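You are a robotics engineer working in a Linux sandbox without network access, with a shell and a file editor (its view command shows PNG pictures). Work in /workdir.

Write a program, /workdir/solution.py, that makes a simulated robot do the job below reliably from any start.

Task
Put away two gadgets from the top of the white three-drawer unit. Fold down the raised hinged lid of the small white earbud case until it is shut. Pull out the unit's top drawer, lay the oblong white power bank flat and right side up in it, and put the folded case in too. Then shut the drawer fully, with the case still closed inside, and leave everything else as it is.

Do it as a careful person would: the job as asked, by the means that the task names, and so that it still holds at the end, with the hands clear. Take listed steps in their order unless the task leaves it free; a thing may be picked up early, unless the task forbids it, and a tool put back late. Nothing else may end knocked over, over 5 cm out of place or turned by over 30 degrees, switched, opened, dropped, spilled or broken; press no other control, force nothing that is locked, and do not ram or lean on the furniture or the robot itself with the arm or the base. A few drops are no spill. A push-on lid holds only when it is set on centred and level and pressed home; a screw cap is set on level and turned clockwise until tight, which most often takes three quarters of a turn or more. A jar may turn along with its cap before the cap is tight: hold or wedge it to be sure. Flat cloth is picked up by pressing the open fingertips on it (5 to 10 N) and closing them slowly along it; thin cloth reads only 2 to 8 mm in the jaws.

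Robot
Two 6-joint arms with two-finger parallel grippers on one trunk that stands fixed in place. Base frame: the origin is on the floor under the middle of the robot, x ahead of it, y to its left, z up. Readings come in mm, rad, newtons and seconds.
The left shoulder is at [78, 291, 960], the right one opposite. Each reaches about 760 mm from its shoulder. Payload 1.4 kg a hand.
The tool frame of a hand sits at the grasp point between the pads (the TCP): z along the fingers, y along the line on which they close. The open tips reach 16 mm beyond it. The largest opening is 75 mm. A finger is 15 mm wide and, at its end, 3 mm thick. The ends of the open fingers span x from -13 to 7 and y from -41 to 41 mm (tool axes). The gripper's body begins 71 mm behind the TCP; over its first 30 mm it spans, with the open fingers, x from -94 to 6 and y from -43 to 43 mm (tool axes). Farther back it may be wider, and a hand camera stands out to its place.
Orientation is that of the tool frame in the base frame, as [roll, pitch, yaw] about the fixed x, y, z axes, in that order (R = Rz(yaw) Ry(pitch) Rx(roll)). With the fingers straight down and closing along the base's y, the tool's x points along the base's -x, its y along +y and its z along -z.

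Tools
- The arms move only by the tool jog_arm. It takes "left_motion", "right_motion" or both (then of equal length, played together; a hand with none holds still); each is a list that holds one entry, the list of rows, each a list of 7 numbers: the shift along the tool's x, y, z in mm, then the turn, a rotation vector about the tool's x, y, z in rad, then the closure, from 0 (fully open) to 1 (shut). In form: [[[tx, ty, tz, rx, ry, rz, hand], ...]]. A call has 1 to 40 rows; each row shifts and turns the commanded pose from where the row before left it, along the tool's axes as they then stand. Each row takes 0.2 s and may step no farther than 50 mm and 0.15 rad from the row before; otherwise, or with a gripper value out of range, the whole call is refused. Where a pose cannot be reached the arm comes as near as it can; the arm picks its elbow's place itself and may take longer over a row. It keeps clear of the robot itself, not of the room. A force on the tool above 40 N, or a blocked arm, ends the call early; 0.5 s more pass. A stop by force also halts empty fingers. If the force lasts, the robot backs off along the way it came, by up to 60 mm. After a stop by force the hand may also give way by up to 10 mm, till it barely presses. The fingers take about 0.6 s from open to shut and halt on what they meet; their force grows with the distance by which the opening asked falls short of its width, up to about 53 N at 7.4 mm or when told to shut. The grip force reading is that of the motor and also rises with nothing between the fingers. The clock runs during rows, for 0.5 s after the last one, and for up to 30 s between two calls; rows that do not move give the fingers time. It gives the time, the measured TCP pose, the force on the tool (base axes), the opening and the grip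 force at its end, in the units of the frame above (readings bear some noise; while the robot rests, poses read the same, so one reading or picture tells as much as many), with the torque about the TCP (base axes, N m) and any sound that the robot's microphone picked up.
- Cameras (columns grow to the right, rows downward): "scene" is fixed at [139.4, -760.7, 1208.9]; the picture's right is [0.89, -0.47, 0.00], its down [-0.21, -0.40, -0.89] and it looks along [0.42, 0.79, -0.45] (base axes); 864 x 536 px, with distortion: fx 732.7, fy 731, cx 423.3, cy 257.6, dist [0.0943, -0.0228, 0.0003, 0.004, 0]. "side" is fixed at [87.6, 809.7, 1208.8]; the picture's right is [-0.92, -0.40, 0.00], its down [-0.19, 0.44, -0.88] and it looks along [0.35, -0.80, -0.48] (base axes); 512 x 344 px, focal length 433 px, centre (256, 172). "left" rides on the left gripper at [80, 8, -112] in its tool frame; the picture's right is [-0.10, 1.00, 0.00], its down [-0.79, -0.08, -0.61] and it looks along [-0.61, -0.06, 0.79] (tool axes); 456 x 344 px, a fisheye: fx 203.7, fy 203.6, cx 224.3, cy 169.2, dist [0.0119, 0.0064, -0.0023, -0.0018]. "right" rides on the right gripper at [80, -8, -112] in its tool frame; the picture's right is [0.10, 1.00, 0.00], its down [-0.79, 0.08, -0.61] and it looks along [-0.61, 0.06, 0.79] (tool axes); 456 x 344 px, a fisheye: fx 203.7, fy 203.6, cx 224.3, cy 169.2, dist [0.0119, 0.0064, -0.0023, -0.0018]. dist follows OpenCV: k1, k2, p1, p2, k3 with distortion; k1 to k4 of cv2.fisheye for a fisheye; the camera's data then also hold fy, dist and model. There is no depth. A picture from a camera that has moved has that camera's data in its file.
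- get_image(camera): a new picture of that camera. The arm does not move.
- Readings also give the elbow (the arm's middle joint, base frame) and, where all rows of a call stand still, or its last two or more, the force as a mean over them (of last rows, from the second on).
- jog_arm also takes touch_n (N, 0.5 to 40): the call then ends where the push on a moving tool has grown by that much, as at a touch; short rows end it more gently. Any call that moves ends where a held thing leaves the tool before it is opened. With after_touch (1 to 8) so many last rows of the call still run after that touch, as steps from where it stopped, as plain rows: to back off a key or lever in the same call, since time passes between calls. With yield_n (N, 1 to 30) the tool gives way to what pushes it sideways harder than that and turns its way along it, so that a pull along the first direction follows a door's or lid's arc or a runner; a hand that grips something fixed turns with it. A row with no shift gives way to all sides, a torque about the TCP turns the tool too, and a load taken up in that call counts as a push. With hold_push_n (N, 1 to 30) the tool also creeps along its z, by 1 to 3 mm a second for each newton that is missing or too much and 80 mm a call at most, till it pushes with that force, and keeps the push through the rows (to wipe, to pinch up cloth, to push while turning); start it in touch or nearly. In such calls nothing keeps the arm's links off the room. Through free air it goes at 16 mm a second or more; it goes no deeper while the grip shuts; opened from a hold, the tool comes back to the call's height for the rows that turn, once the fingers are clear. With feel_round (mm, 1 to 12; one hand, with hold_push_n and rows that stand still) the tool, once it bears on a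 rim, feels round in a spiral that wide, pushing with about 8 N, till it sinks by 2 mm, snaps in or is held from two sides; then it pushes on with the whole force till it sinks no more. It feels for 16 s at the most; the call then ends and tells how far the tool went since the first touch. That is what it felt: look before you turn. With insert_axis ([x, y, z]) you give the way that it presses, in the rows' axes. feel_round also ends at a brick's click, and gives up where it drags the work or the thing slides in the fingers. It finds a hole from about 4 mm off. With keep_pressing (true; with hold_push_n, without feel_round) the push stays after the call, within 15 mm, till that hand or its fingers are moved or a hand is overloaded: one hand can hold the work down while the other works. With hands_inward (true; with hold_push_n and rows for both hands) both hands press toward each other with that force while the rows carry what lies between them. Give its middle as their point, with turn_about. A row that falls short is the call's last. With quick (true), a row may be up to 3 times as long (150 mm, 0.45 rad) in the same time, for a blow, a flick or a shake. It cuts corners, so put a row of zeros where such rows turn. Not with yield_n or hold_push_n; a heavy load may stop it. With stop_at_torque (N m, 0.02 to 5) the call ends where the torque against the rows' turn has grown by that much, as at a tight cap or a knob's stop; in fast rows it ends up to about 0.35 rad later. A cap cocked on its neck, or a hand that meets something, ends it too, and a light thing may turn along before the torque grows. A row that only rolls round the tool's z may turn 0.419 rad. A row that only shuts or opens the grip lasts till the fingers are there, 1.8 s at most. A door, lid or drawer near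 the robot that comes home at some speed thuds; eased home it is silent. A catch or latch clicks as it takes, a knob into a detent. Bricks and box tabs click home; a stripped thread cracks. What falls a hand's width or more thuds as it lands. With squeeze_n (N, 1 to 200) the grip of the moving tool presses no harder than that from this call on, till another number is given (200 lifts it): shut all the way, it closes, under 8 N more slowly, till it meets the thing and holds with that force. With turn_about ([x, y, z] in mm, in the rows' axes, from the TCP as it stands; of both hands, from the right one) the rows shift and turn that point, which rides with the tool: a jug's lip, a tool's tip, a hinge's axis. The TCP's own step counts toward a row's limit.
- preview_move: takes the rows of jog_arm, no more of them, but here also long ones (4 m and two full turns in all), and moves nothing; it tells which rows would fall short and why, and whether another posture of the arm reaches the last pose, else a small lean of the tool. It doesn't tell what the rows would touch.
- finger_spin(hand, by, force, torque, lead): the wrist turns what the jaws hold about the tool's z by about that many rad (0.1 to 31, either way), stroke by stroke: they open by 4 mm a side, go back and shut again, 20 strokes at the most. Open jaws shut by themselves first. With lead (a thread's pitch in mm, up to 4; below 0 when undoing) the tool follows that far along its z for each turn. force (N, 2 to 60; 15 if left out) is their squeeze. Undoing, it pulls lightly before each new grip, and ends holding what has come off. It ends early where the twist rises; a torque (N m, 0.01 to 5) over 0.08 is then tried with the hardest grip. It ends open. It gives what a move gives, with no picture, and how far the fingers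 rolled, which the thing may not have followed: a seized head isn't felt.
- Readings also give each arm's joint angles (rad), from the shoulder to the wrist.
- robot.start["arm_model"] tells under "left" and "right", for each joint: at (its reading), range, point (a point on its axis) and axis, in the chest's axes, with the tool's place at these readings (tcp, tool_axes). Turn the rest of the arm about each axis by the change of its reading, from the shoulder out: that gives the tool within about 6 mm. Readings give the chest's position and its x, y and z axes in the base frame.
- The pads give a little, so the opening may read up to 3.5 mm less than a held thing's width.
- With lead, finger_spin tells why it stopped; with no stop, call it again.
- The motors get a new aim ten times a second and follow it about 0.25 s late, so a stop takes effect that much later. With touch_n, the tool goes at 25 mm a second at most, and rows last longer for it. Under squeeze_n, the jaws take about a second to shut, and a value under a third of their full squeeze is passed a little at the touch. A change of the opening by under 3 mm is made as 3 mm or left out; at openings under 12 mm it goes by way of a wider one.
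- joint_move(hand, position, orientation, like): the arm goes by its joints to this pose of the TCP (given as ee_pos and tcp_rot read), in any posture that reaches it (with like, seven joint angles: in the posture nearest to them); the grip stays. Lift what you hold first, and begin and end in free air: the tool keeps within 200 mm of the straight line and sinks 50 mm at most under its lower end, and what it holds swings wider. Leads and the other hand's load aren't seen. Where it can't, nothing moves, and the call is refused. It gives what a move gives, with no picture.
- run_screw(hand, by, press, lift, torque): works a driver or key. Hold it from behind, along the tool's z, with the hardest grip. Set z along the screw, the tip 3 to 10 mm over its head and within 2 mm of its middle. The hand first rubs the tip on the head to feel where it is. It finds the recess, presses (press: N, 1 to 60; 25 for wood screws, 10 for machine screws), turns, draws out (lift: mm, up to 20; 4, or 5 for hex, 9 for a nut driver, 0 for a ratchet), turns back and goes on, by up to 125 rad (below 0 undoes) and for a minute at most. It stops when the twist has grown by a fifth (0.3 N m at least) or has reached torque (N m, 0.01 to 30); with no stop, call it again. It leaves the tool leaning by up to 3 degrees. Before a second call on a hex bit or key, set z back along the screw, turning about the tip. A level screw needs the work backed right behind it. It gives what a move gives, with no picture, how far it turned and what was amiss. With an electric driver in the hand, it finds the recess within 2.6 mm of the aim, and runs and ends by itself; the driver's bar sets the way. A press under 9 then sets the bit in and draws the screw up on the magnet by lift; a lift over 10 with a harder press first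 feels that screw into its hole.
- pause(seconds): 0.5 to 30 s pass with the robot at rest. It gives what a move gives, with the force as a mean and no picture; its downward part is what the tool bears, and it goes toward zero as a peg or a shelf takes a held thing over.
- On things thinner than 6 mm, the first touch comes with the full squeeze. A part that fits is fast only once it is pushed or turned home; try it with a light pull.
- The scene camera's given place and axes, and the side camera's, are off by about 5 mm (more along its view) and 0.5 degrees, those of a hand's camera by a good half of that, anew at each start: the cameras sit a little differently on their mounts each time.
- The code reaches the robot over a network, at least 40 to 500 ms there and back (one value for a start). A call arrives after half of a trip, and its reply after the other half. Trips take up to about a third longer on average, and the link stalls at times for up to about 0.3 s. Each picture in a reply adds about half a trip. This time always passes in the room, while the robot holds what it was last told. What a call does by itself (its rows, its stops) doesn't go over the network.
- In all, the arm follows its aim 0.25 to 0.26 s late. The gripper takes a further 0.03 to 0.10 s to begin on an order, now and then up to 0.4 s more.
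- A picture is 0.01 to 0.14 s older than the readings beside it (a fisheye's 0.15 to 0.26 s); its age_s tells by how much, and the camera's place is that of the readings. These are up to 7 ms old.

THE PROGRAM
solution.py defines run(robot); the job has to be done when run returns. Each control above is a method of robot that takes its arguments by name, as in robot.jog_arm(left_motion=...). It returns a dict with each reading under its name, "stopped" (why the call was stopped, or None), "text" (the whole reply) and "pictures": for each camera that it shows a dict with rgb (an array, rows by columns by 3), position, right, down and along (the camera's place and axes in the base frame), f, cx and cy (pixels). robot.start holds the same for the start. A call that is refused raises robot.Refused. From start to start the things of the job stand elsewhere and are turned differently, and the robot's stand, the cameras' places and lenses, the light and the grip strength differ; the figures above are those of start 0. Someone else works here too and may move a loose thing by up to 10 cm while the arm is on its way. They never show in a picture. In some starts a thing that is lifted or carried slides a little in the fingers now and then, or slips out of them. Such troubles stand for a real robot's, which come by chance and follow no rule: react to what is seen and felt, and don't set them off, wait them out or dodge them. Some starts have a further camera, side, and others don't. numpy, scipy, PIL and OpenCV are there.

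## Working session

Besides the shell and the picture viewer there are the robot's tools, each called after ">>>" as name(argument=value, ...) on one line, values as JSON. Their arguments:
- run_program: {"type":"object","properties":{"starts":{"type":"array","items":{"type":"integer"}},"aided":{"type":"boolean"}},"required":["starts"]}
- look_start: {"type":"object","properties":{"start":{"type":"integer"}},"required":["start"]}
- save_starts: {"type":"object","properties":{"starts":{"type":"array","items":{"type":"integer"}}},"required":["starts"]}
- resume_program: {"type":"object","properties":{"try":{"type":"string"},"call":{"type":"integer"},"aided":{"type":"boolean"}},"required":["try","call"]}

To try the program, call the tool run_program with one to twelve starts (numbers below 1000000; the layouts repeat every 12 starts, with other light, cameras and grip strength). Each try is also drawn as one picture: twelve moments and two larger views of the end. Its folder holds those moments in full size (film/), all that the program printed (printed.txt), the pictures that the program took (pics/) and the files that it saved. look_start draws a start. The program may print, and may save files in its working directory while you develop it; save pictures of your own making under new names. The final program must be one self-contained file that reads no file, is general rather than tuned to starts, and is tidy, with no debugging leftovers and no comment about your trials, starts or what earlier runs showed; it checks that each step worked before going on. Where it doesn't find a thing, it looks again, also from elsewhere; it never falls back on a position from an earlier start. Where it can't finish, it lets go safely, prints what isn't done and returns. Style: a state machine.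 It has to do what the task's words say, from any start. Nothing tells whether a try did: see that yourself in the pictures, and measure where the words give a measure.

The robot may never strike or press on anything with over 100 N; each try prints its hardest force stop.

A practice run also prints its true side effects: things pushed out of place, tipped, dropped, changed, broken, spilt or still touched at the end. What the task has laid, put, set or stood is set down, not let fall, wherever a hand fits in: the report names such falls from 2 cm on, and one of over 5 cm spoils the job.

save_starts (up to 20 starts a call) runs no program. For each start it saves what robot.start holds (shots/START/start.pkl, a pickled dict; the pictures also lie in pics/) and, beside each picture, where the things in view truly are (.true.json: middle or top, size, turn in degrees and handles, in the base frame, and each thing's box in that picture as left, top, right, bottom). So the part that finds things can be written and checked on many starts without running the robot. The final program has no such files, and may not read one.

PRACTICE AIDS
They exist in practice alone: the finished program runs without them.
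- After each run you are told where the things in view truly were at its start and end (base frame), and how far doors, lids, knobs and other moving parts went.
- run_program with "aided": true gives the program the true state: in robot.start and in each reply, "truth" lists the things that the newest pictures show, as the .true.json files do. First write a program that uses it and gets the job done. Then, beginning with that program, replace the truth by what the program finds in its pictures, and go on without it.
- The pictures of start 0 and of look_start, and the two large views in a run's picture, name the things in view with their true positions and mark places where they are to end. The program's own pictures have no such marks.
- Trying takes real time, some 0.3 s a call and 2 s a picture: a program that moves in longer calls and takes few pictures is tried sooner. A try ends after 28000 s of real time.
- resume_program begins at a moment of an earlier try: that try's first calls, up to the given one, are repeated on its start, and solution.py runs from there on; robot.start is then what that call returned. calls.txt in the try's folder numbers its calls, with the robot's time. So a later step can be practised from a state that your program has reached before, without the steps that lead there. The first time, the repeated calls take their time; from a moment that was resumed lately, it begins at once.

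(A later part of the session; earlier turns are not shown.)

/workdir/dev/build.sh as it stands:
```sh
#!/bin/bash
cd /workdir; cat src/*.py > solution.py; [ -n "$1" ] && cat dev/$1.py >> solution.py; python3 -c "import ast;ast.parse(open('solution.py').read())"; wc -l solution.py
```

```bash
cd /workdir; cat src/f_plan.py src/g_eyes.py
```

```text
# ---------------------------------------------------------------- plans

def hand_axes(yaw, lean, cant=0.0):
    """With no yaw the fingers close along y, lean toward +x and cant toward +y."""
    return about(Z, yaw) @ about(X, cant) @ about(Y, -np.asarray(lean)) @ DOWN


def tip_poses(points, axes):
    return pose(points - axes @ FINGERTIP, axes)


def cheapest(options, what):
    """The plan of least cost among (cost, plan) pairs."""
    cost, plan = min(options, key=lambda option: option[0], default=(np.inf, None))
    if not np.isfinite(cost):
        raise OutOfReach(f'no arm can {what}')
    return plan


def lid_stroke(case, axes, angles):
    """Tool poses that draw the lid along: first the fingers' edge bears on its rim, then the tips on its face."""
    axes = case.frame[:3, :3].T @ axes
    lean = np.arctan2(axes[..., 0, 2], -axes[..., 2, 2])
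    poses = []
    for angle in angles:
        over_rim = np.clip((angle + lean - np.pi / 2) / 0.2 + 0.5, 0, 1)[..., None]
        on_lid = carry(lid_frame(angle), (-CASE[0], 0, LID_THICKNESS)) + (1 - over_rim) * 14 * lid_frame(angle)[:3, 0]
        on_finger = np.array([7.0, 0.0, 16.0]) - over_rim * 14 * Z
        poses.append(case.frame @ pose(on_lid - (axes @ on_finger[..., None])[..., 0], axes))
    return np.array(poses)


def plan_fold(arms, case, boxes):
    """The arm, the hand's axes and the way behind the lid."""
    yaw, lean = grid(rad(np.arange(-180, 180, 15)), rad(np.arange(0, 56, 5)))
    axes, options = hand_axes(case.yaw + yaw, lean), []
    stroke = lid_stroke(case, axes, [case.lid, 0])
    stroke[0, :, :3, 3] += 10 * case.frame[:3, 0] + 6 * Z
    for arm in arms:
        cost = arm.strain(stroke, FOLD_OPENING, boxes).sum(0) + 6 * np.sin(yaw) ** 2 + lean ** 2
        options.append((cost.min(), (arm, axes[cost.argmin()])))
    return cheapest(options, 'reach behind the lid')


def plan_stroke(arms, start, ends):
    """The arm that moves the drawer, the hand's first and last pose, and where the drawer ends."""
    lean, cant = grid(rad(np.arange(-20, 46, 5)), rad(np.arange(-10, 36, 5)))
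    change = np.subtract.outer(lean, lean) ** 2 + np.subtract.outer(cant, cant) ** 2
    options = []
    for arm, side, handhold in product(arms, (-1, 1), HANDHOLDS):
        def strain(slide):
            poses = pose(handhold - X * slide, hand_axes(side * np.pi / 2, lean, -side * cant))
            cost = arm.strain(np.array([poses, poses @ pose(-Z * 40), poses @ pose(-Z * 80)]), 0, []).max(0)
            cost += arm.strain(poses, BAR_OPENING, unit_boxes(slide), 6)
            return poses, cost + lean ** 2 + (cant ** 2 if handhold is BAR else 5 + 30 * cant ** 2)

        first, first_cost = strain(start)
        for rank, end in enumerate(ends if np.isfinite(first_cost).any() else ()):
            last, last_cost = strain(end)
            cost = np.add.outer(first_cost, last_cost) + 5 * change + rank
            i, k = np.unravel_index(cost.argmin(), cost.shape)
            options.append((cost[i, k], (arm, first[i], last[k], end)))
    return cheapest(options, 'move the drawer')


@dataclass
class Grasp:
    arm: Arm
    approach: np.ndarray    # the tool's pose in the gadget's frame before the fingers close
    hold: np.ndarray        # the same once the pads have squared the gadget
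    width: float
    opening: float

    @property
    def holds(self):
        return abs(self.arm.opening - self.width + 1) < 5


def way_up(frames):
    """Frames on the way straight up from the top or from the drawer's floor."""
    rise = CARRY_Z - frames[..., 2, 3].min()
    return np.array([shifted(frames, Z * height) for height in np.linspace(0, rise, int(rise / 30) + 1)])


def gap_to(boxes, points):
    """The least distance from each set of points to any of the boxes."""
    return np.min([np.full(points.shape[:-1], np.inf), *(box.distance(points) for box in boxes)], (0, -1))


def span(width, skew):
    """The opening at which the fingers meet a gadget that lies askew between them."""
    return width / np.cos(skew) + 15 * np.abs(np.tan(skew))


def fingertips(poses, opening):
    """Points on the outside of the fingers, first those at their very ends."""
    points = np.array([(x, y, z) for x, z in ((7, 16), (-6, 16), (7, 0), (-17, 0)) for y in (-3, 3)], float)
    return carry(poses, points + np.multiply.outer(opening, np.sign(points) * Y / 2))


def rank_grasps(arms, gadget, slide, others):
    """The best grasps that can be reached, each with its cost."""
    options = []
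    for arm, quarter in product(arms, range(4)):
        width, length = gadget.size[1 - quarter % 2], gadget.size[quarter % 2]
        skews = rad(np.arange(-42, 43, 6) if gadget.in_drawer else np.arange(-24, 25, 6))
        skews = skews[span(width, skews) < FULL_OPENING - 12]
        if not len(skews):
            continue
        skew, lean, along = grid(skews, rad(np.arange(-25, 56, 5)), np.array([-0.15, 0, 0.15]) * length)
        opening = np.minimum(np.maximum(span(width, skew) + 18, width + 28), FULL_OPENING)
        points = np.outer(along + 4 * np.tan(lean), about(Z, quarter * np.pi / 2) @ X) + 3 * Z
        approaches, holds = (tip_poses(points, hand_axes(quarter * np.pi / 2 + off, lean)) for off in (skew, 0 * skew))
        poses = gadget.frame @ approaches
        cost = crowding(gap_to(others, fingertips(poses, opening)), 4, 15)
        cost += arm.strain(np.array([poses, shifted(poses, Z * (HIGH_HOVER if gadget.in_drawer else 45))]), opening, unit_boxes(slide) + others).max(0)
        cost += 1.5 * np.abs(poses[:, 0, 1]) + (skew / rad(15)) ** 2 + lean ** 2 + (6 * along / length) ** 2
        ranks = np.argsort(cost)[:np.isfinite(cost).sum()]
        best_of_each_lean = ranks[np.sort(np.unique(lean[ranks], return_index=True)[1])]
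        options += [(cost[k], Grasp(arm, approaches[k], holds[k], width, opening[k])) for k in best_of_each_lean[:3]]
    return sorted(options, key=lambda option: option[0])[:9]


def plan_lay(grasp, gadget, slide, others):
    """The cost and the gadget's frame at the best place on the drawer's floor."""
    x, y, yaw = grid(-slide / 2 + np.arange(-24, 25, 12), np.arange(-120, 121, 20), rad(np.arange(0, 360, 15)))
    frames = pose(np.c_[x, y, np.full_like(x, FLOOR_Z)], about(Z, yaw))
    corners = carry(frames, gadget.corners)
    gap = np.min([-corners[..., 0], corners[..., 0] + slide - TUB_X, INNER_HALF - np.abs(corners[..., 1])], (0, 2))
    cost = crowding(np.minimum(gap, gap_to(others, corners)), 20, 55)
    cost += 0.3 * np.abs((yaw - gadget.yaw + np.pi) % (2 * np.pi) - np.pi) + np.abs(y - gadget.frame[1, 3]) / 200
    if all(box.frame[2, 3] > SLAB_Z for box in others):     # leave the middle, which both arms reach, to the other gadget
        cost += 8 * np.maximum(1 - np.abs(y - 10) / 130, 0)
    boxes = unit_boxes(slide) + others
    cost += grasp.arm.strain(frames @ grasp.hold, grasp.opening, boxes, 35)
    best = np.argsort(cost)[:150]
    cost = cost[best] + 2 * grasp.arm.strain(way_up(frames[best])[2:] @ grasp.hold, grasp.opening, boxes, 35).max(0)
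    return cost.min(), frames[best[cost.argmin()]]


def plan_stow(arms, gadget, slide, others):
    """A grasp of the gadget, and the place in the drawer at which that grasp can set it down."""
    options = []
    for cost, grasp in rank_grasps(arms, gadget, slide, others):
        if gadget.in_drawer:
            tool = gadget.frame @ grasp.approach
            more = grasp.arm.shaft(shifted(tool, Z * HIGH_HOVER), unit_boxes(slide))[0]
            frame = tool @ inverse(grasp.hold)
        else:
            more, frame = plan_lay(grasp, gadget, slide, others)
        options.append((cost + 0.5 * more, (grasp, frame)))
    return cheapest(options, f'take the {gadget.name} to the drawer')


def ways_to_better_places(gadget, slide, others):
    """Short, free ways along which the gadget could be slid to where the arms reach well, each with its cost."""
    if gadget.in_drawer:
        places = grid(-slide / 2 + np.arange(-20, 41, 20), np.arange(-75, 76, 25), [FLOOR_Z]).T
    else:
        places = grid(NEAR_X + np.array([0, 20, 40]), np.arange(-120, 121, 20), [TOP_Z]).T
    ways = (places - gadget.frame[:3, 3]) * (1, 1, 0)
    gaps = gap_to(others, carry(gadget.frame, gadget.corners) + np.multiply.outer(np.linspace(0.4, 1, 4), ways)[:, :, None])
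    askew = np.abs(normed(ways) @ gadget.frame[:3, :2]).min(1)
    cost = crowding(gaps.min(0), 2, 8) + crowding(gaps[-1], 2, 20) + crowding(norm(ways), 20, 30) + 8 * askew ** 2
    if gadget.in_drawer:
        cost += norm(ways) / 100 + np.abs(places[:, 1]) / 50
    else:
        cost += places[:, 0] * (75 + np.abs(ways[:, 1])) / 1500     # other things stand at the back
    return [(cost[k], ways[k]) for k in np.argsort(cost)[:min(np.isfinite(cost).sum(), 10)]]


@dataclass
class Drag:
    arm: Arm
    opening: float
    hook: np.ndarray        # the tool's pose in the gadget's frame, the fingertips over its rear edge
    way: np.ndarray
    end: np.ndarray         # the gadget's frame afterwards


def plan_drag(arms, gadget, way, aside, slide, others):
    """How to slide the gadget along the way, pushing so far off its middle, to where it can be stowed."""
    across = np.abs(way @ gadget.frame[:3, :2]).argmax()
    rear = -np.sign(way @ gadget.frame[:3, across]) * gadget.frame[:3, across]
    lever = aside * gadget.size[1 - across] * np.cross(Z, rear)
    spin = np.clip(np.cross(lever, way) / (lever @ lever + 24 ** 2), -0.8, 0.8)
    end = shifted(gadget.frame @ nudge(np.r_[NONE, spin]), way - np.cross(spin, lever))
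    plan_stow(arms, replace(gadget, frame=end), slide, others)
    if gadget.in_drawer:
        opening, ranges = 0.0, (np.arange(-165, 181, 15), np.arange(-20, 41, 10), np.arange(-30, 31, 15), (4, 9))
    else:
        opening, ranges = FOLD_OPENING, (np.arange(-90, 91, 15), np.arange(10, 51, 5), [0], (-18, -10, -4, 3, 10))
    yaw, lean, cant, beyond = grid(*map(rad, ranges[:3]), ranges[3])
    poses = tip_poses(carry(gadget.frame, Z * (gadget.size[2] - 6)) + lever, hand_axes(yaw, lean, cant))
    behind = ((fingertips(poses, opening)[:, :4] - gadget.frame[:3, 3]) @ rear).min(1) - gadget.size[across] / 2
    poses, boxes, options = shifted(poses, np.outer(beyond - behind, rear)), unit_boxes(slide) + others, []
    for arm in arms:
        cost = arm.strain(np.array([shifted(poses, by) for by in (Z * 30, NONE, way)]), opening, boxes, 18).max(0)
        cost += crowding(gap_to(boxes, fingertips(poses, opening)), 2, 5) + lean ** 2 + cant ** 2 - beyond / 3
        cost -= 2 * np.cos(yaw - np.arctan2(rear[1], rear[0])) * (opening > 0)
        hook = poses[cost.argmin()]
        if gadget.in_drawer and np.isfinite(cost.min()):
            cost += arm.shaft(shifted(hook, Z * 55), boxes)[0]
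        options.append((cost.min(), Drag(arm, opening, inverse(gadget.frame) @ hook, way, end)))
    return cheapest(options, f'reach behind the {gadget.name}')


def plan_shift(arms, gadget, slide, others):
    """The best drag that brings the gadget within reach."""
    choices = product(ways_to_better_places(gadget, slide, others), (0, -0.3, 0.3))
    for (_, way), aside in sorted(choices, key=lambda choice: choice[0][0] + 6 * abs(choice[1])):
        with suppress(OutOfReach):
            return plan_drag(arms, gadget, way, aside, slide, others)
    raise OutOfReach(f'no arm can move the {gadget.name} to a better place')


# ---------------------------------------------------------------- looking

class Eyes:
    """The cameras, and what they have shown of the unit."""

    def __init__(self, robot, arms):
        self.robot, self.arms = robot, arms
        self.slide, self.slide_doubt = 6.0, 10.0        # how far the top drawer is out
        self.fixed = {}                         # pose of each fixed camera in the unit's frame

    def picture(self, camera):
        return View(self.robot.get_image(camera=camera)['pictures'][camera])

    def find_unit(self, views):
        """Place the robot and the fixed cameras in the unit's frame."""
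        xs, ys, yaws = np.arange(320, 761, 8.0), np.arange(-344, 345, 8.0), rad(np.arange(-39, 40, 3))
        model = unit_edges(self.slide)
        model = model[np.abs(model[:, ALONG] @ Z) < 0.5][::2]
        doubts = [[5] * 3 + [rad(3 if view.fisheye else 0.4)] * 3 for view in views.values()]
        best = None
        for view in views.values():
            total, count = view.sweep(model, xs, ys, yaws, view.blur(4, (xs.mean(), 0, TOP_Z)))
            k, i, j = np.unravel_index((total / (count + 30)).argmax(), total.shape)

            def scene(value):
                base = inverse(pose((*value[:2], 0), about(Z, value[2])))
                return unit_edges(value[3]), [base @ v.pose @ nudge(value[4 + 6 * n:]) for n, v in enumerate(views.values())]

            fit = fit_edges(list(views.values()), scene, np.r_[xs[i], ys[j], yaws[k], self.slide, np.zeros(6 * len(views))],
                            variances(15, 15, rad(3), self.slide_doubt, *doubts), (12, 10, 8, 6, 4, 3, 2, 2),
                            blocks=unit_boxes(self.slide))
            if best is None or fit.share > best[0].share:
                best = fit, scene(fit.value)[1]
        fit, cameras = best
        if fit.share < 0.4 or fit.counts.sum() < 60:
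            raise Trouble('the drawer unit was not found')
        self.slide, self.slide_doubt = fit.value[3], 2.0
        self.fixed = {name: self.fit_fixed(views[name], camera) for name, camera in zip(views, cameras) if not views[name].fisheye}
        for arm in self.arms:
            arm.base = inverse(pose((*fit.value[:2], 0), about(Z, fit.value[2])))

    def fit_fixed(self, view, camera):
        """The pose of a fixed camera. Several tilts are tried, as the edges of the top are easily mixed up."""
        model, blocks = unit_edges(self.slide), unit_boxes(self.slide)
        fits = [fit_edges([view], lambda value: (model, [camera @ nudge(value)]), np.zeros(6),
                          variances([8] * 3, [rad(0.7)] * 3), (4, 3, 2, 2), np.r_[NONE, tilt * X], blocks)
                for tilt in rad(np.arange(-1, 1.1, 0.25))]
        return camera @ nudge(max(fits, key=lambda fit: fit.merit).value)

    def look_fixed(self):
        views = []
        for name, camera in self.fixed.items():
            views.append(self.picture(name))
            views[-1].pose = camera
        return views

    def look(self, arm, held=None):
        """A picture from the hand. The unit's edges in it tell where the hand and the drawer truly are."""
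        arm.rest()
        view = self.picture(arm.name)
        if arm.closure == 0:
            self.fit_mount(arm, view)
        view.blank_gripper(arm.mount, arm.opening)

        def scene(value):
            return unit_edges(value[15]), [arm.chain(arm.angles, value[:15])[0] @ arm.mount]

        moved = np.inf if arm.last_look is None else np.abs(arm.angles - arm.last_look).sum()
        kept = np.r_[np.ones(9), np.full(6, np.exp(-moved / 0.5))]
        prior, spread = np.r_[kept * arm.errors, self.slide], variances(np.zeros(15), self.slide_doubt)
        spread[:15, :15] = arm.spread * np.outer(kept, kept) + variances(np.zeros(9), np.sqrt(1.02 - kept[9:] ** 2) * FLEX)
        start, blocks = prior.copy(), unit_boxes(self.slide) + ([held] if held else [])
        if arm.last_look is None:
            view.pose = scene(prior)[1][0]
            flex = arm.mount @ pose(NONE, turn(view.aim(unit_edges(self.slide), blocks))) @ inverse(arm.mount)
            start[9:15] = np.r_[flex[:3, 3], turn_vector(flex[:3, :3])]
        trials = [((), 0), ((10, 8, 6), 0), ((20, 18, 14, 10, 7), 0)]       # reaches in pixels, shift of the drawer
        if self.slide_doubt > 5:
            trials += [((), k * self.slide_doubt) for k in (-3, -2, -1, 1, 2, 3)]
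        fit = max((fit_edges([view], scene, prior, spread, (*wide, 5, 4, 3, 2, 2), start + shift * np.eye(16)[15], blocks)
                   for wide, shift in trials), key=lambda fit: fit.merit)
        if fit.share > 0.4 and fit.counts.sum() > 25:
            arm.errors, arm.spread, arm.last_look = fit.value[:15], fit.spread[:15, :15], arm.angles
            self.slide, self.slide_doubt = fit.value[15], max(np.sqrt(fit.spread[15, 15]), 1.0)
        view.pose = arm.pose @ arm.mount
        return view

    @staticmethod
    def fit_mount(arm, view):
        """Learn from the open fingers how the camera sits on the hand."""
        model = finger_edges(FULL_OPENING)
        fit = fit_edges([view], lambda value: (model, [arm.given_mount @ nudge(value)]), *arm.mount_errors, (7, 5, 3, 2))
        if fit.share > 0.4:
            arm.mount_errors = fit.value, fit.spread

    def fit_gadget(self, gadget, views, doubt, reaches):
        """The gadget as it best fits the pictures near where it is thought to be, and the evidence for it."""
        def scene(value):
            cameras = [view.pose @ pose((*shift, 0)) for view, shift in zip(views, value[7:].reshape(-1, 2))]
            return placed(gadget.edges(gadget.lid and value[6]), gadget.frame @ nudge(value)), cameras

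        fit = fit_edges(views, scene, np.r_[np.zeros(6), gadget.lid, np.zeros(2 * len(views))],
                        variances(doubt, rad(12), [1.2] * 2 * len(views)), reaches, blocks=unit_boxes(self.slide))
        evidence = np.maximum(fit.found - 0.45 * fit.counts, 0).sum()
        return evidence, replace(gadget, frame=gadget.frame @ nudge(fit.value), lid=gadget.lid and fit.value[6])

    def search(self, gadget, lids, views, low, high):
        """Sightings of the gadget standing within a level rectangle, with the evidence for each."""
        xs, ys = (np.arange(low[k], high[k] + 3, 3.0) for k in (0, 1))
        middle, sightings = np.add(low, high) / 2, []
        for lid in lids:
            model, score = placed(gadget.edges(lid), pose(middle * Z)), 0
            yaws = rad(np.arange(-90, 270 if lid else 90, 6))
            for view in views:
                total, count = view.sweep(model, xs, ys, yaws, view.blur(1.5, middle), unit_boxes(self.slide))
                score = score + total / (count + 15)
            for _ in range(4):
                k, i, j = np.unravel_index(score.argmax(), score.shape)
                score[:, max(i - 3, 0):i + 4, max(j - 3, 0):j + 4] = -1
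                guess = replace(gadget, frame=pose((xs[i], ys[j], middle[2]), about(Z, yaws[k])), lid=lid)
                sightings.append(self.fit_gadget(guess, views, (4, 4, 1.5, 0.005, 0.005, 0.1), (4, 3, 3, 2, 2)))
        return sightings

    def search_near(self, gadget, lids, views):
        middle = np.r_[gadget.frame[:2, 3], FLOOR_Z if gadget.in_drawer else TOP_Z]
        return self.search(gadget, lids, views, middle - 30 * (X + Y), middle + 30 * (X + Y))

    def search_all(self, gadget, views):
        sightings = self.search(gadget, gadget.lids, views, (0, -HALF_WIDTH, TOP_Z), (DEPTH - 40, HALF_WIDTH, TOP_Z))
        if self.slide > 60:
            sightings += self.search(gadget, gadget.lids, views, (TUB_X - self.slide, -INNER_HALF, FLOOR_Z), (80, INNER_HALF, FLOOR_Z))
        return sightings

    @staticmethod
    def believe(gadget, sightings, least):
        """Take over the best sighting, if there is enough evidence for it and little for anything else."""
        evidence, best = max(sightings, key=lambda sighting: sighting[0])
        rival = max((more for more, other in sightings if other.apart(best) > 20 or bool(other.lid) != bool(best.lid)), default=0)
        if evidence < max(least, 1.4 * rival):
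            return False
        if gadget.frame is not None and not best.lid and dot(best.frame[:3, 0], gadget.frame[:3, 0]) < 0:
            best.frame = best.frame @ pose(NONE, about(Z, np.pi))
        gadget.frame, gadget.lid = best.frame, best.lid
        return True

    def find(self, gadget, views):
        """Search for the gadget where it was, then everywhere."""
        least = 13 if gadget.size is BANK else 18
        return (gadget.frame is not None and self.believe(gadget, self.search_near(gadget, gadget.lids, views), least)
                or self.believe(gadget, self.search_all(gadget, views), least))
```

```bash
cd /workdir; cat src/h_job.py; cat dev/inj_drop.py; cat dev/ed.py
```

```text
# ---------------------------------------------------------------- the job

class State(Enum):
    FIND_UNIT = auto()
    SURVEY = auto()
    FOLD_LID = auto()
    OPEN_DRAWER = auto()
    DRAW_NEAR = auto()
    PICK = auto()
    LAY = auto()
    SHUT_DRAWER = auto()
    RECOVER = auto()
    GIVE_UP = auto()
    FINISH = auto()
    END = auto()


MOST_TRIES = {State.FIND_UNIT: 3, State.SURVEY: 40, State.FOLD_LID: 6, State.OPEN_DRAWER: 6, State.DRAW_NEAR: 9,
              State.PICK: 18, State.LAY: 10, State.SHUT_DRAWER: 6, State.RECOVER: 16}

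# Poses from which the left hand looks over the unit (x, y, z, yaw, lean); the right one's are mirrored
VIEWPOINTS = [(-130, 50, 860, -0.25, 0.21), (-40, 20, 865, 0.0, 0.52), (-120, -40, 840, -0.1, 0.05), (-70, 130, 840, -0.6, 0.4)]


class Job:
    """The state machine. Each step ends in SURVEY, which looks at what has come of it and picks the next one."""

    def __init__(self, robot):
        self.robot = robot
        self.arms = [Arm(robot, name) for name in ('left', 'right')]
        self.eyes = Eyes(robot, self.arms)
        self.bank = Gadget('power bank', BANK, (0,))
        self.case = Gadget('earbud case', CASE, (0, rad(60), rad(100)), lid=rad(100))
        self.gadgets = self.bank, self.case
        self.busy = None            # the arm at work; the other one is parked
        self.gadget = None          # the gadget to be stowed next
        self.grasp = None           # how it is held, while it is
        self.place = None           # where it is to go
        self.packed = False         # both gadgets have been seen to lie in the drawer as they should
        self.tries, self.losses = Counter(), 0

    def run(self):
        state = State.FIND_UNIT
        while state is not State.END:
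            self.tries[state] += 1
            if self.tries[state] > MOST_TRIES.get(state, 1):
                state = State.GIVE_UP
            try:
                state = getattr(self, state.name.lower())()
            except (Trouble, self.robot.Refused) as trouble:
                print(f'{state.name}: {trouble}')
                if state in (State.GIVE_UP, State.FINISH):
                    state = State.END
                else:
                    self.losses += isinstance(trouble, Lost)
                    state = State.RECOVER if self.losses < 2 else State.GIVE_UP

    def others(self, gadget):
        return [other.box for other in self.gadgets if other is not gadget and other.frame is not None]

    # getting about

    def rise(self, arm):
        """Go up to the safe height, along a line close by that leaves the hand room."""
        here = arm.pose
        if SAFE_Z - here[2, 3] > 100:
            arm.glide(shifted(here, Z * 20), *arm.shaft(shifted(here, Z * 50), unit_boxes(self.eyes.slide))[1:], step=20)
        elif SAFE_Z - here[2, 3] > 10:
            arm.glide(shifted(here, Z * (SAFE_Z - here[2, 3])), step=25)

    def park(self, arm):
        if not arm.parked:
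            self.rise(arm)
            arm.swing(FOLDED)
            arm.swing(PARKED)

    def engage(self, arm):
        """Make room for this arm, and turn it toward the work."""
        if self.busy is not arm:
            self.park(self.arms[arm is self.arms[0]])
            self.busy = arm
        if arm.parked:
            arm.swing(FOLDED)

    def travel(self, arm, goal):
        """Go to a pose from above, with the fingers open; deep in the drawer, to the nearest one that leaves room."""
        if arm.last_look is None:
            self.look_over(arm)
        self.engage(arm)
        self.rise(arm)
        if goal[2, 3] < TUB_Z:
            goal = arm.shaft(goal, unit_boxes(self.eyes.slide))[1]
        arm.closure = 0.0
        arm.swing(arm.solve(shifted(goal, Z * max(SAFE_Z - goal[2, 3], 0))[None])[0][0])
        if norm(arm.miss(goal)) > 15:
            arm.glide(goal, step=25)

    # looking

    def glance(self, arm):
        """A picture from the drawn-in hand, which is safe to take before the unit is found."""
        self.engage(arm)
        arm.swing(FOLDED)
        arm.rest()
        return self.eyes.picture(arm.name)

    def look_over(self, arm, viewpoints=VIEWPOINTS):
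        """A picture from the first viewpoint, or from the next ones while the hand has not yet seen the unit."""
        self.engage(arm)
        self.rise(arm)
        for x, y, z, yaw, lean in viewpoints:
            arm.swing(arm.solve(pose((x, y * arm.side, z), hand_axes(yaw * arm.side, lean))[None])[0][0])
            view = self.eyes.look(arm)
            if arm.last_look is not None:
                return view
        raise Trouble(f'the {arm.name} hand does not see the unit')

    def find_gadgets(self, first_view):
        """Find both gadgets, looking from further places and with the other hand while one is missing."""
        this, other = self.busy, self.arms[self.busy is self.arms[0]]
        places = [(arm, VIEWPOINTS[k:]) for arm in (this, other) for k in range(len(VIEWPOINTS))][1:]
        views, fixed, missing = [first_view], self.eyes.look_fixed(), list(self.gadgets)
        while missing:
            gadget = missing[0]
            if self.eyes.find(gadget, views[-3:] + fixed):
                missing.pop(0)
            elif places:
                views.append(self.look_over(*places.pop(0)))
                fixed = self.eyes.look_fixed()
            else:
                raise Lost(f'the {gadget.name} is nowhere to be seen')

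    def watch(self, arm, gadget, limit):
        """Look at the gadget from close by; the plan is off if it has moved by more than the limit."""
        before, view = replace(gadget), self.eyes.look(arm)
        if not self.eyes.believe(gadget, self.eyes.search_near(gadget, [gadget.lid], [view]), 5) or gadget.apart(before) > limit:
            raise Trouble(f'the {gadget.name} is not where it was')

    # states

    def find_unit(self):
        pictures = self.robot.start['pictures']
        views = {name: View(pictures[name]) for name in ('scene', 'side') if name in pictures}
        if self.tries[State.FIND_UNIT] > 1:
            views = {arm.name: self.glance(arm) for arm in self.arms}
        self.eyes.find_unit(views)
        self.engage(self.arms[1])
        return State.SURVEY

    def survey(self):
        eyes = self.eyes
        view = self.look_over(self.busy)
        if self.packed:
            return State.FINISH if eyes.slide < SHUT_SLIDE else State.SHUT_DRAWER
        if eyes.slide < WIDE_SLIDE and any(gadget.in_drawer for gadget in self.gadgets):
            return State.OPEN_DRAWER
        self.find_gadgets(view)
        if self.case.lid:
            return State.FOLD_LID
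        if eyes.slide < WIDE_SLIDE:
            return State.OPEN_DRAWER
        for self.gadget in self.gadgets:
            if not (self.gadget.laid and self.gadget.in_drawer):
                return State.PICK
        self.packed = True
        return State.SHUT_DRAWER

    def fold_lid(self):
        case = self.case
        arm, axes = plan_fold(self.arms, case, unit_boxes(self.eyes.slide) + self.others(case))

        def behind():
            return shifted(lid_stroke(case, axes, [case.lid])[0], 9 * case.frame[:3, 0] + 8 * Z)

        self.travel(arm, arm.drawn_in(behind(), 50, 45))
        self.watch(arm, case, 20)
        arm.grip(FOLD_OPENING)
        arm.glide(arm.drawn_in(behind(), 22, 28))
        self.watch(arm, case, 12)
        arm.enter(behind(), Z * 18, 7)
        arm.glide(*lid_stroke(case, axes, np.linspace(case.lid, 0, 11)), step=5, free=False)
        arm.glide(shifted(arm.pose, Z * 35), step=10, free=False)
        arm.grip(FULL_OPENING)
        return State.SURVEY

    def move_drawer(self, ends):
        eyes = self.eyes
        start = eyes.slide
        arm, first, last, end = plan_stroke(self.arms, start, ends)

        def at_handhold(back):
            return shifted(first, X * (start - eyes.slide - 1.5)) @ pose(-Z * back)

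        self.travel(arm, at_handhold(80))
        eyes.look(arm)
        arm.grip(BAR_OPENING)
        arm.glide(at_handhold(32))
        eyes.look(arm)
        arm.enter(at_handhold(0), -28 * first[:3, 2], 5)
        arm.grip(0, squeeze_n=12)
        if not 4 < arm.opening < 15:
            raise Trouble('the fingers have no hold of the drawer')
        before = arm.pose
        try:
            arm.glide(last, step=9, free=False)
            if end == 0:
                arm.press(X, 9, 60)
            elif end > start:
                arm.press(-X, 12, arm.miss(last)[0] - 4)
        finally:
            self.drawer_moved(before[0, 3] - arm.pose[0, 3])
        arm.relax()
        arm.grip(BAR_OPENING)
        arm.glide(arm.pose @ pose(-Z * 60), step=10, free=False)
        arm.grip(FULL_OPENING)
        eyes.look(arm)
        return State.SURVEY

    def drawer_moved(self, by):
        self.eyes.slide, self.eyes.slide_doubt = self.eyes.slide + by, 8.0
        for gadget in self.gadgets:
            if gadget.in_drawer:
                gadget.frame = shifted(gadget.frame, -X * by)

    def open_drawer(self):
        return self.move_drawer(np.arange(230, 120 if self.eyes.slide < 100 else WIDE_SLIDE, -10))

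    def shut_drawer(self):
        return self.move_drawer([0, 120] if self.eyes.slide > 150 else [0])

    def draw_near(self):
        """Slide a gadget that cannot be picked up where it lies to a better place."""
        gadget = self.gadget
        gadget.misses = 0
        try:
            drag = plan_shift(self.arms, gadget, self.eyes.slide, self.others(gadget))
        except OutOfReach:
            if not gadget.in_drawer:
                raise
            print(f'Not done: setting the {gadget.name} down. It has fallen into the drawer where no hand fits in.')
            gadget.laid = True
            return State.SURVEY
        arm = drag.arm
        inward, dip = (0, gadget.size[2] - 8) if gadget.in_drawer else (45, 20)
        self.travel(arm, arm.drawn_in(gadget.frame @ drag.hook, inward, 55))
        self.watch(arm, gadget, 25)
        arm.grip(drag.opening)
        hook = gadget.frame @ drag.hook
        arm.enter(shifted(hook, Z * 12), Z * 20, 7)
        arm.glide(*shifted(hook, np.array([-Z * dip, drag.way - Z * dip, 0.9 * drag.way + Z * 10])), step=5, free=False)
        arm.glide(shifted(arm.pose, Z * 25), step=10, free=False)
        self.rise(arm)
        arm.grip(FULL_OPENING)
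        gadget.frame = drag.end
        return State.SURVEY

    def pick(self):
        gadget = self.gadget
        gadget.misses += 1
        if gadget.misses > 3:
            return State.DRAW_NEAR
        try:
            grasp, self.place = plan_stow(self.arms, gadget, self.eyes.slide, self.others(gadget))
        except OutOfReach:
            return State.DRAW_NEAR
        arm = grasp.arm

        def above(height):
            return shifted(gadget.frame @ grasp.approach, Z * height)

        self.travel(arm, arm.drawn_in(above(HIGH_HOVER), 0 if gadget.in_drawer else 25, 0))
        self.watch(arm, gadget, 25)
        arm.grip(grasp.opening)
        arm.glide(above(HOVER + 15), above(HOVER))
        self.watch(arm, gadget, 12)
        arm.enter(above(0), Z * (HOVER - 5), 4.5)
        arm.grip(0, squeeze_n=30)
        if not grasp.holds:
            raise Trouble(f'the {gadget.name} is not in the fingers')
        self.grasp, gadget.laid, gadget.misses = grasp, False, 0
        return State.LAY

    def lay(self):
        gadget, grasp = self.gadget, self.grasp
        arm, goal = grasp.arm, self.place @ grasp.hold
        height = 25 if gadget.in_drawer else CARRY_Z - FLOOR_Z
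        arm.glide(shifted(arm.pose, Z * (goal[2, 3] + height - arm.pose[2, 3])), step=8, free=False)
        self.check_hold()
        if not gadget.in_drawer:
            arm.glide(shifted(goal, Z * height), step=15)
            self.check_hold()
            arm.glide(shifted(goal, Z * 25), step=15)
            self.check_hold()
        arm.glide(shifted(goal, Z * 4), step=5, free=False)
        self.set_down(30)
        gadget.frame, gadget.laid = self.place, True
        return State.SURVEY

    def check_hold(self):
        self.eyes.look(self.grasp.arm)
        if not self.grasp.holds:
            raise Trouble(f'the {self.gadget.name} has slipped out of the fingers')

    def set_down(self, limit):
        """Lower the held gadget till it is borne, and let go of it."""
        arm = self.grasp.arm
        if not arm.press(-Z, 4, limit):
            raise Trouble(f'nothing bears the {self.gadget.name}')
        arm.relax()
        arm.grip(self.grasp.opening)
        self.grasp = None
        arm.glide(shifted(arm.pose, Z * 35), step=10, free=False)
        self.rise(arm)
        arm.grip(FULL_OPENING)

    def recover(self):
        if all(arm.last_look is None for arm in self.arms):
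            return State.FIND_UNIT
        arm = self.busy
        arm.relax()
        if self.grasp and self.grasp.holds:
            return State.LAY
        self.grasp = None
        self.eyes.slide_doubt = max(self.eyes.slide_doubt, 10.0)
        arm.grip(min(max(arm.opening + 14, BAR_OPENING), FULL_OPENING))
        self.rise(arm)
        arm.grip(FULL_OPENING)
        return State.SURVEY

    def give_up(self):
        steps = [('folding the lid shut', not self.case.lid)]
        steps += [(f'laying the {gadget.name} in the drawer', gadget.laid and gadget.in_drawer) for gadget in self.gadgets]
        print('Not done:', ', '.join([step for step, done in steps if not done] + ['shutting the drawer fully']) + '.')
        if self.grasp and self.grasp.holds:
            self.set_down(self.busy.pose[2, 3] - FLOOR_Z)
        return State.FINISH

    def finish(self):
        if self.busy:
            self.busy.closure = 0.0
            self.park(self.busy)
        return State.END


def run(robot):
    Job(robot).run()

def inject(job):
    old=Job.check_hold; count=Counter()
    def new(self):
        count[self.gadget.name]+=1
        if count[self.gadget.name]==2:
            log('INJECT drop'); a=self.grasp.arm; a.grip(self.grasp.width+6); a.rest(); a.grip(0)
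        old(self)
    Job.check_hold=new
def sub(f,a,b,n=1):
    f='/workdir/'+f; s=open(f).read(); assert s.count(a)>=1,(f,a); open(f,'w').write(s.replace(a,b) if n==0 else s.replace(a,b,n))
def block(f,a,b,new):
    f='/workdir/'+f; s=open(f).read(); i=s.index(a); j=s.index(b,i+1) if b else len(s); open(f,'w').write(s[:i]+new+s[j:])
```

```bash
cd /workdir; cp -r src /tmp/src_v20; dev/build.sh tail; python3 -m pyflakes solution.py 2>&1 | head
```

```text
1519 solution.py
python3.13: No module named pyflakes
```

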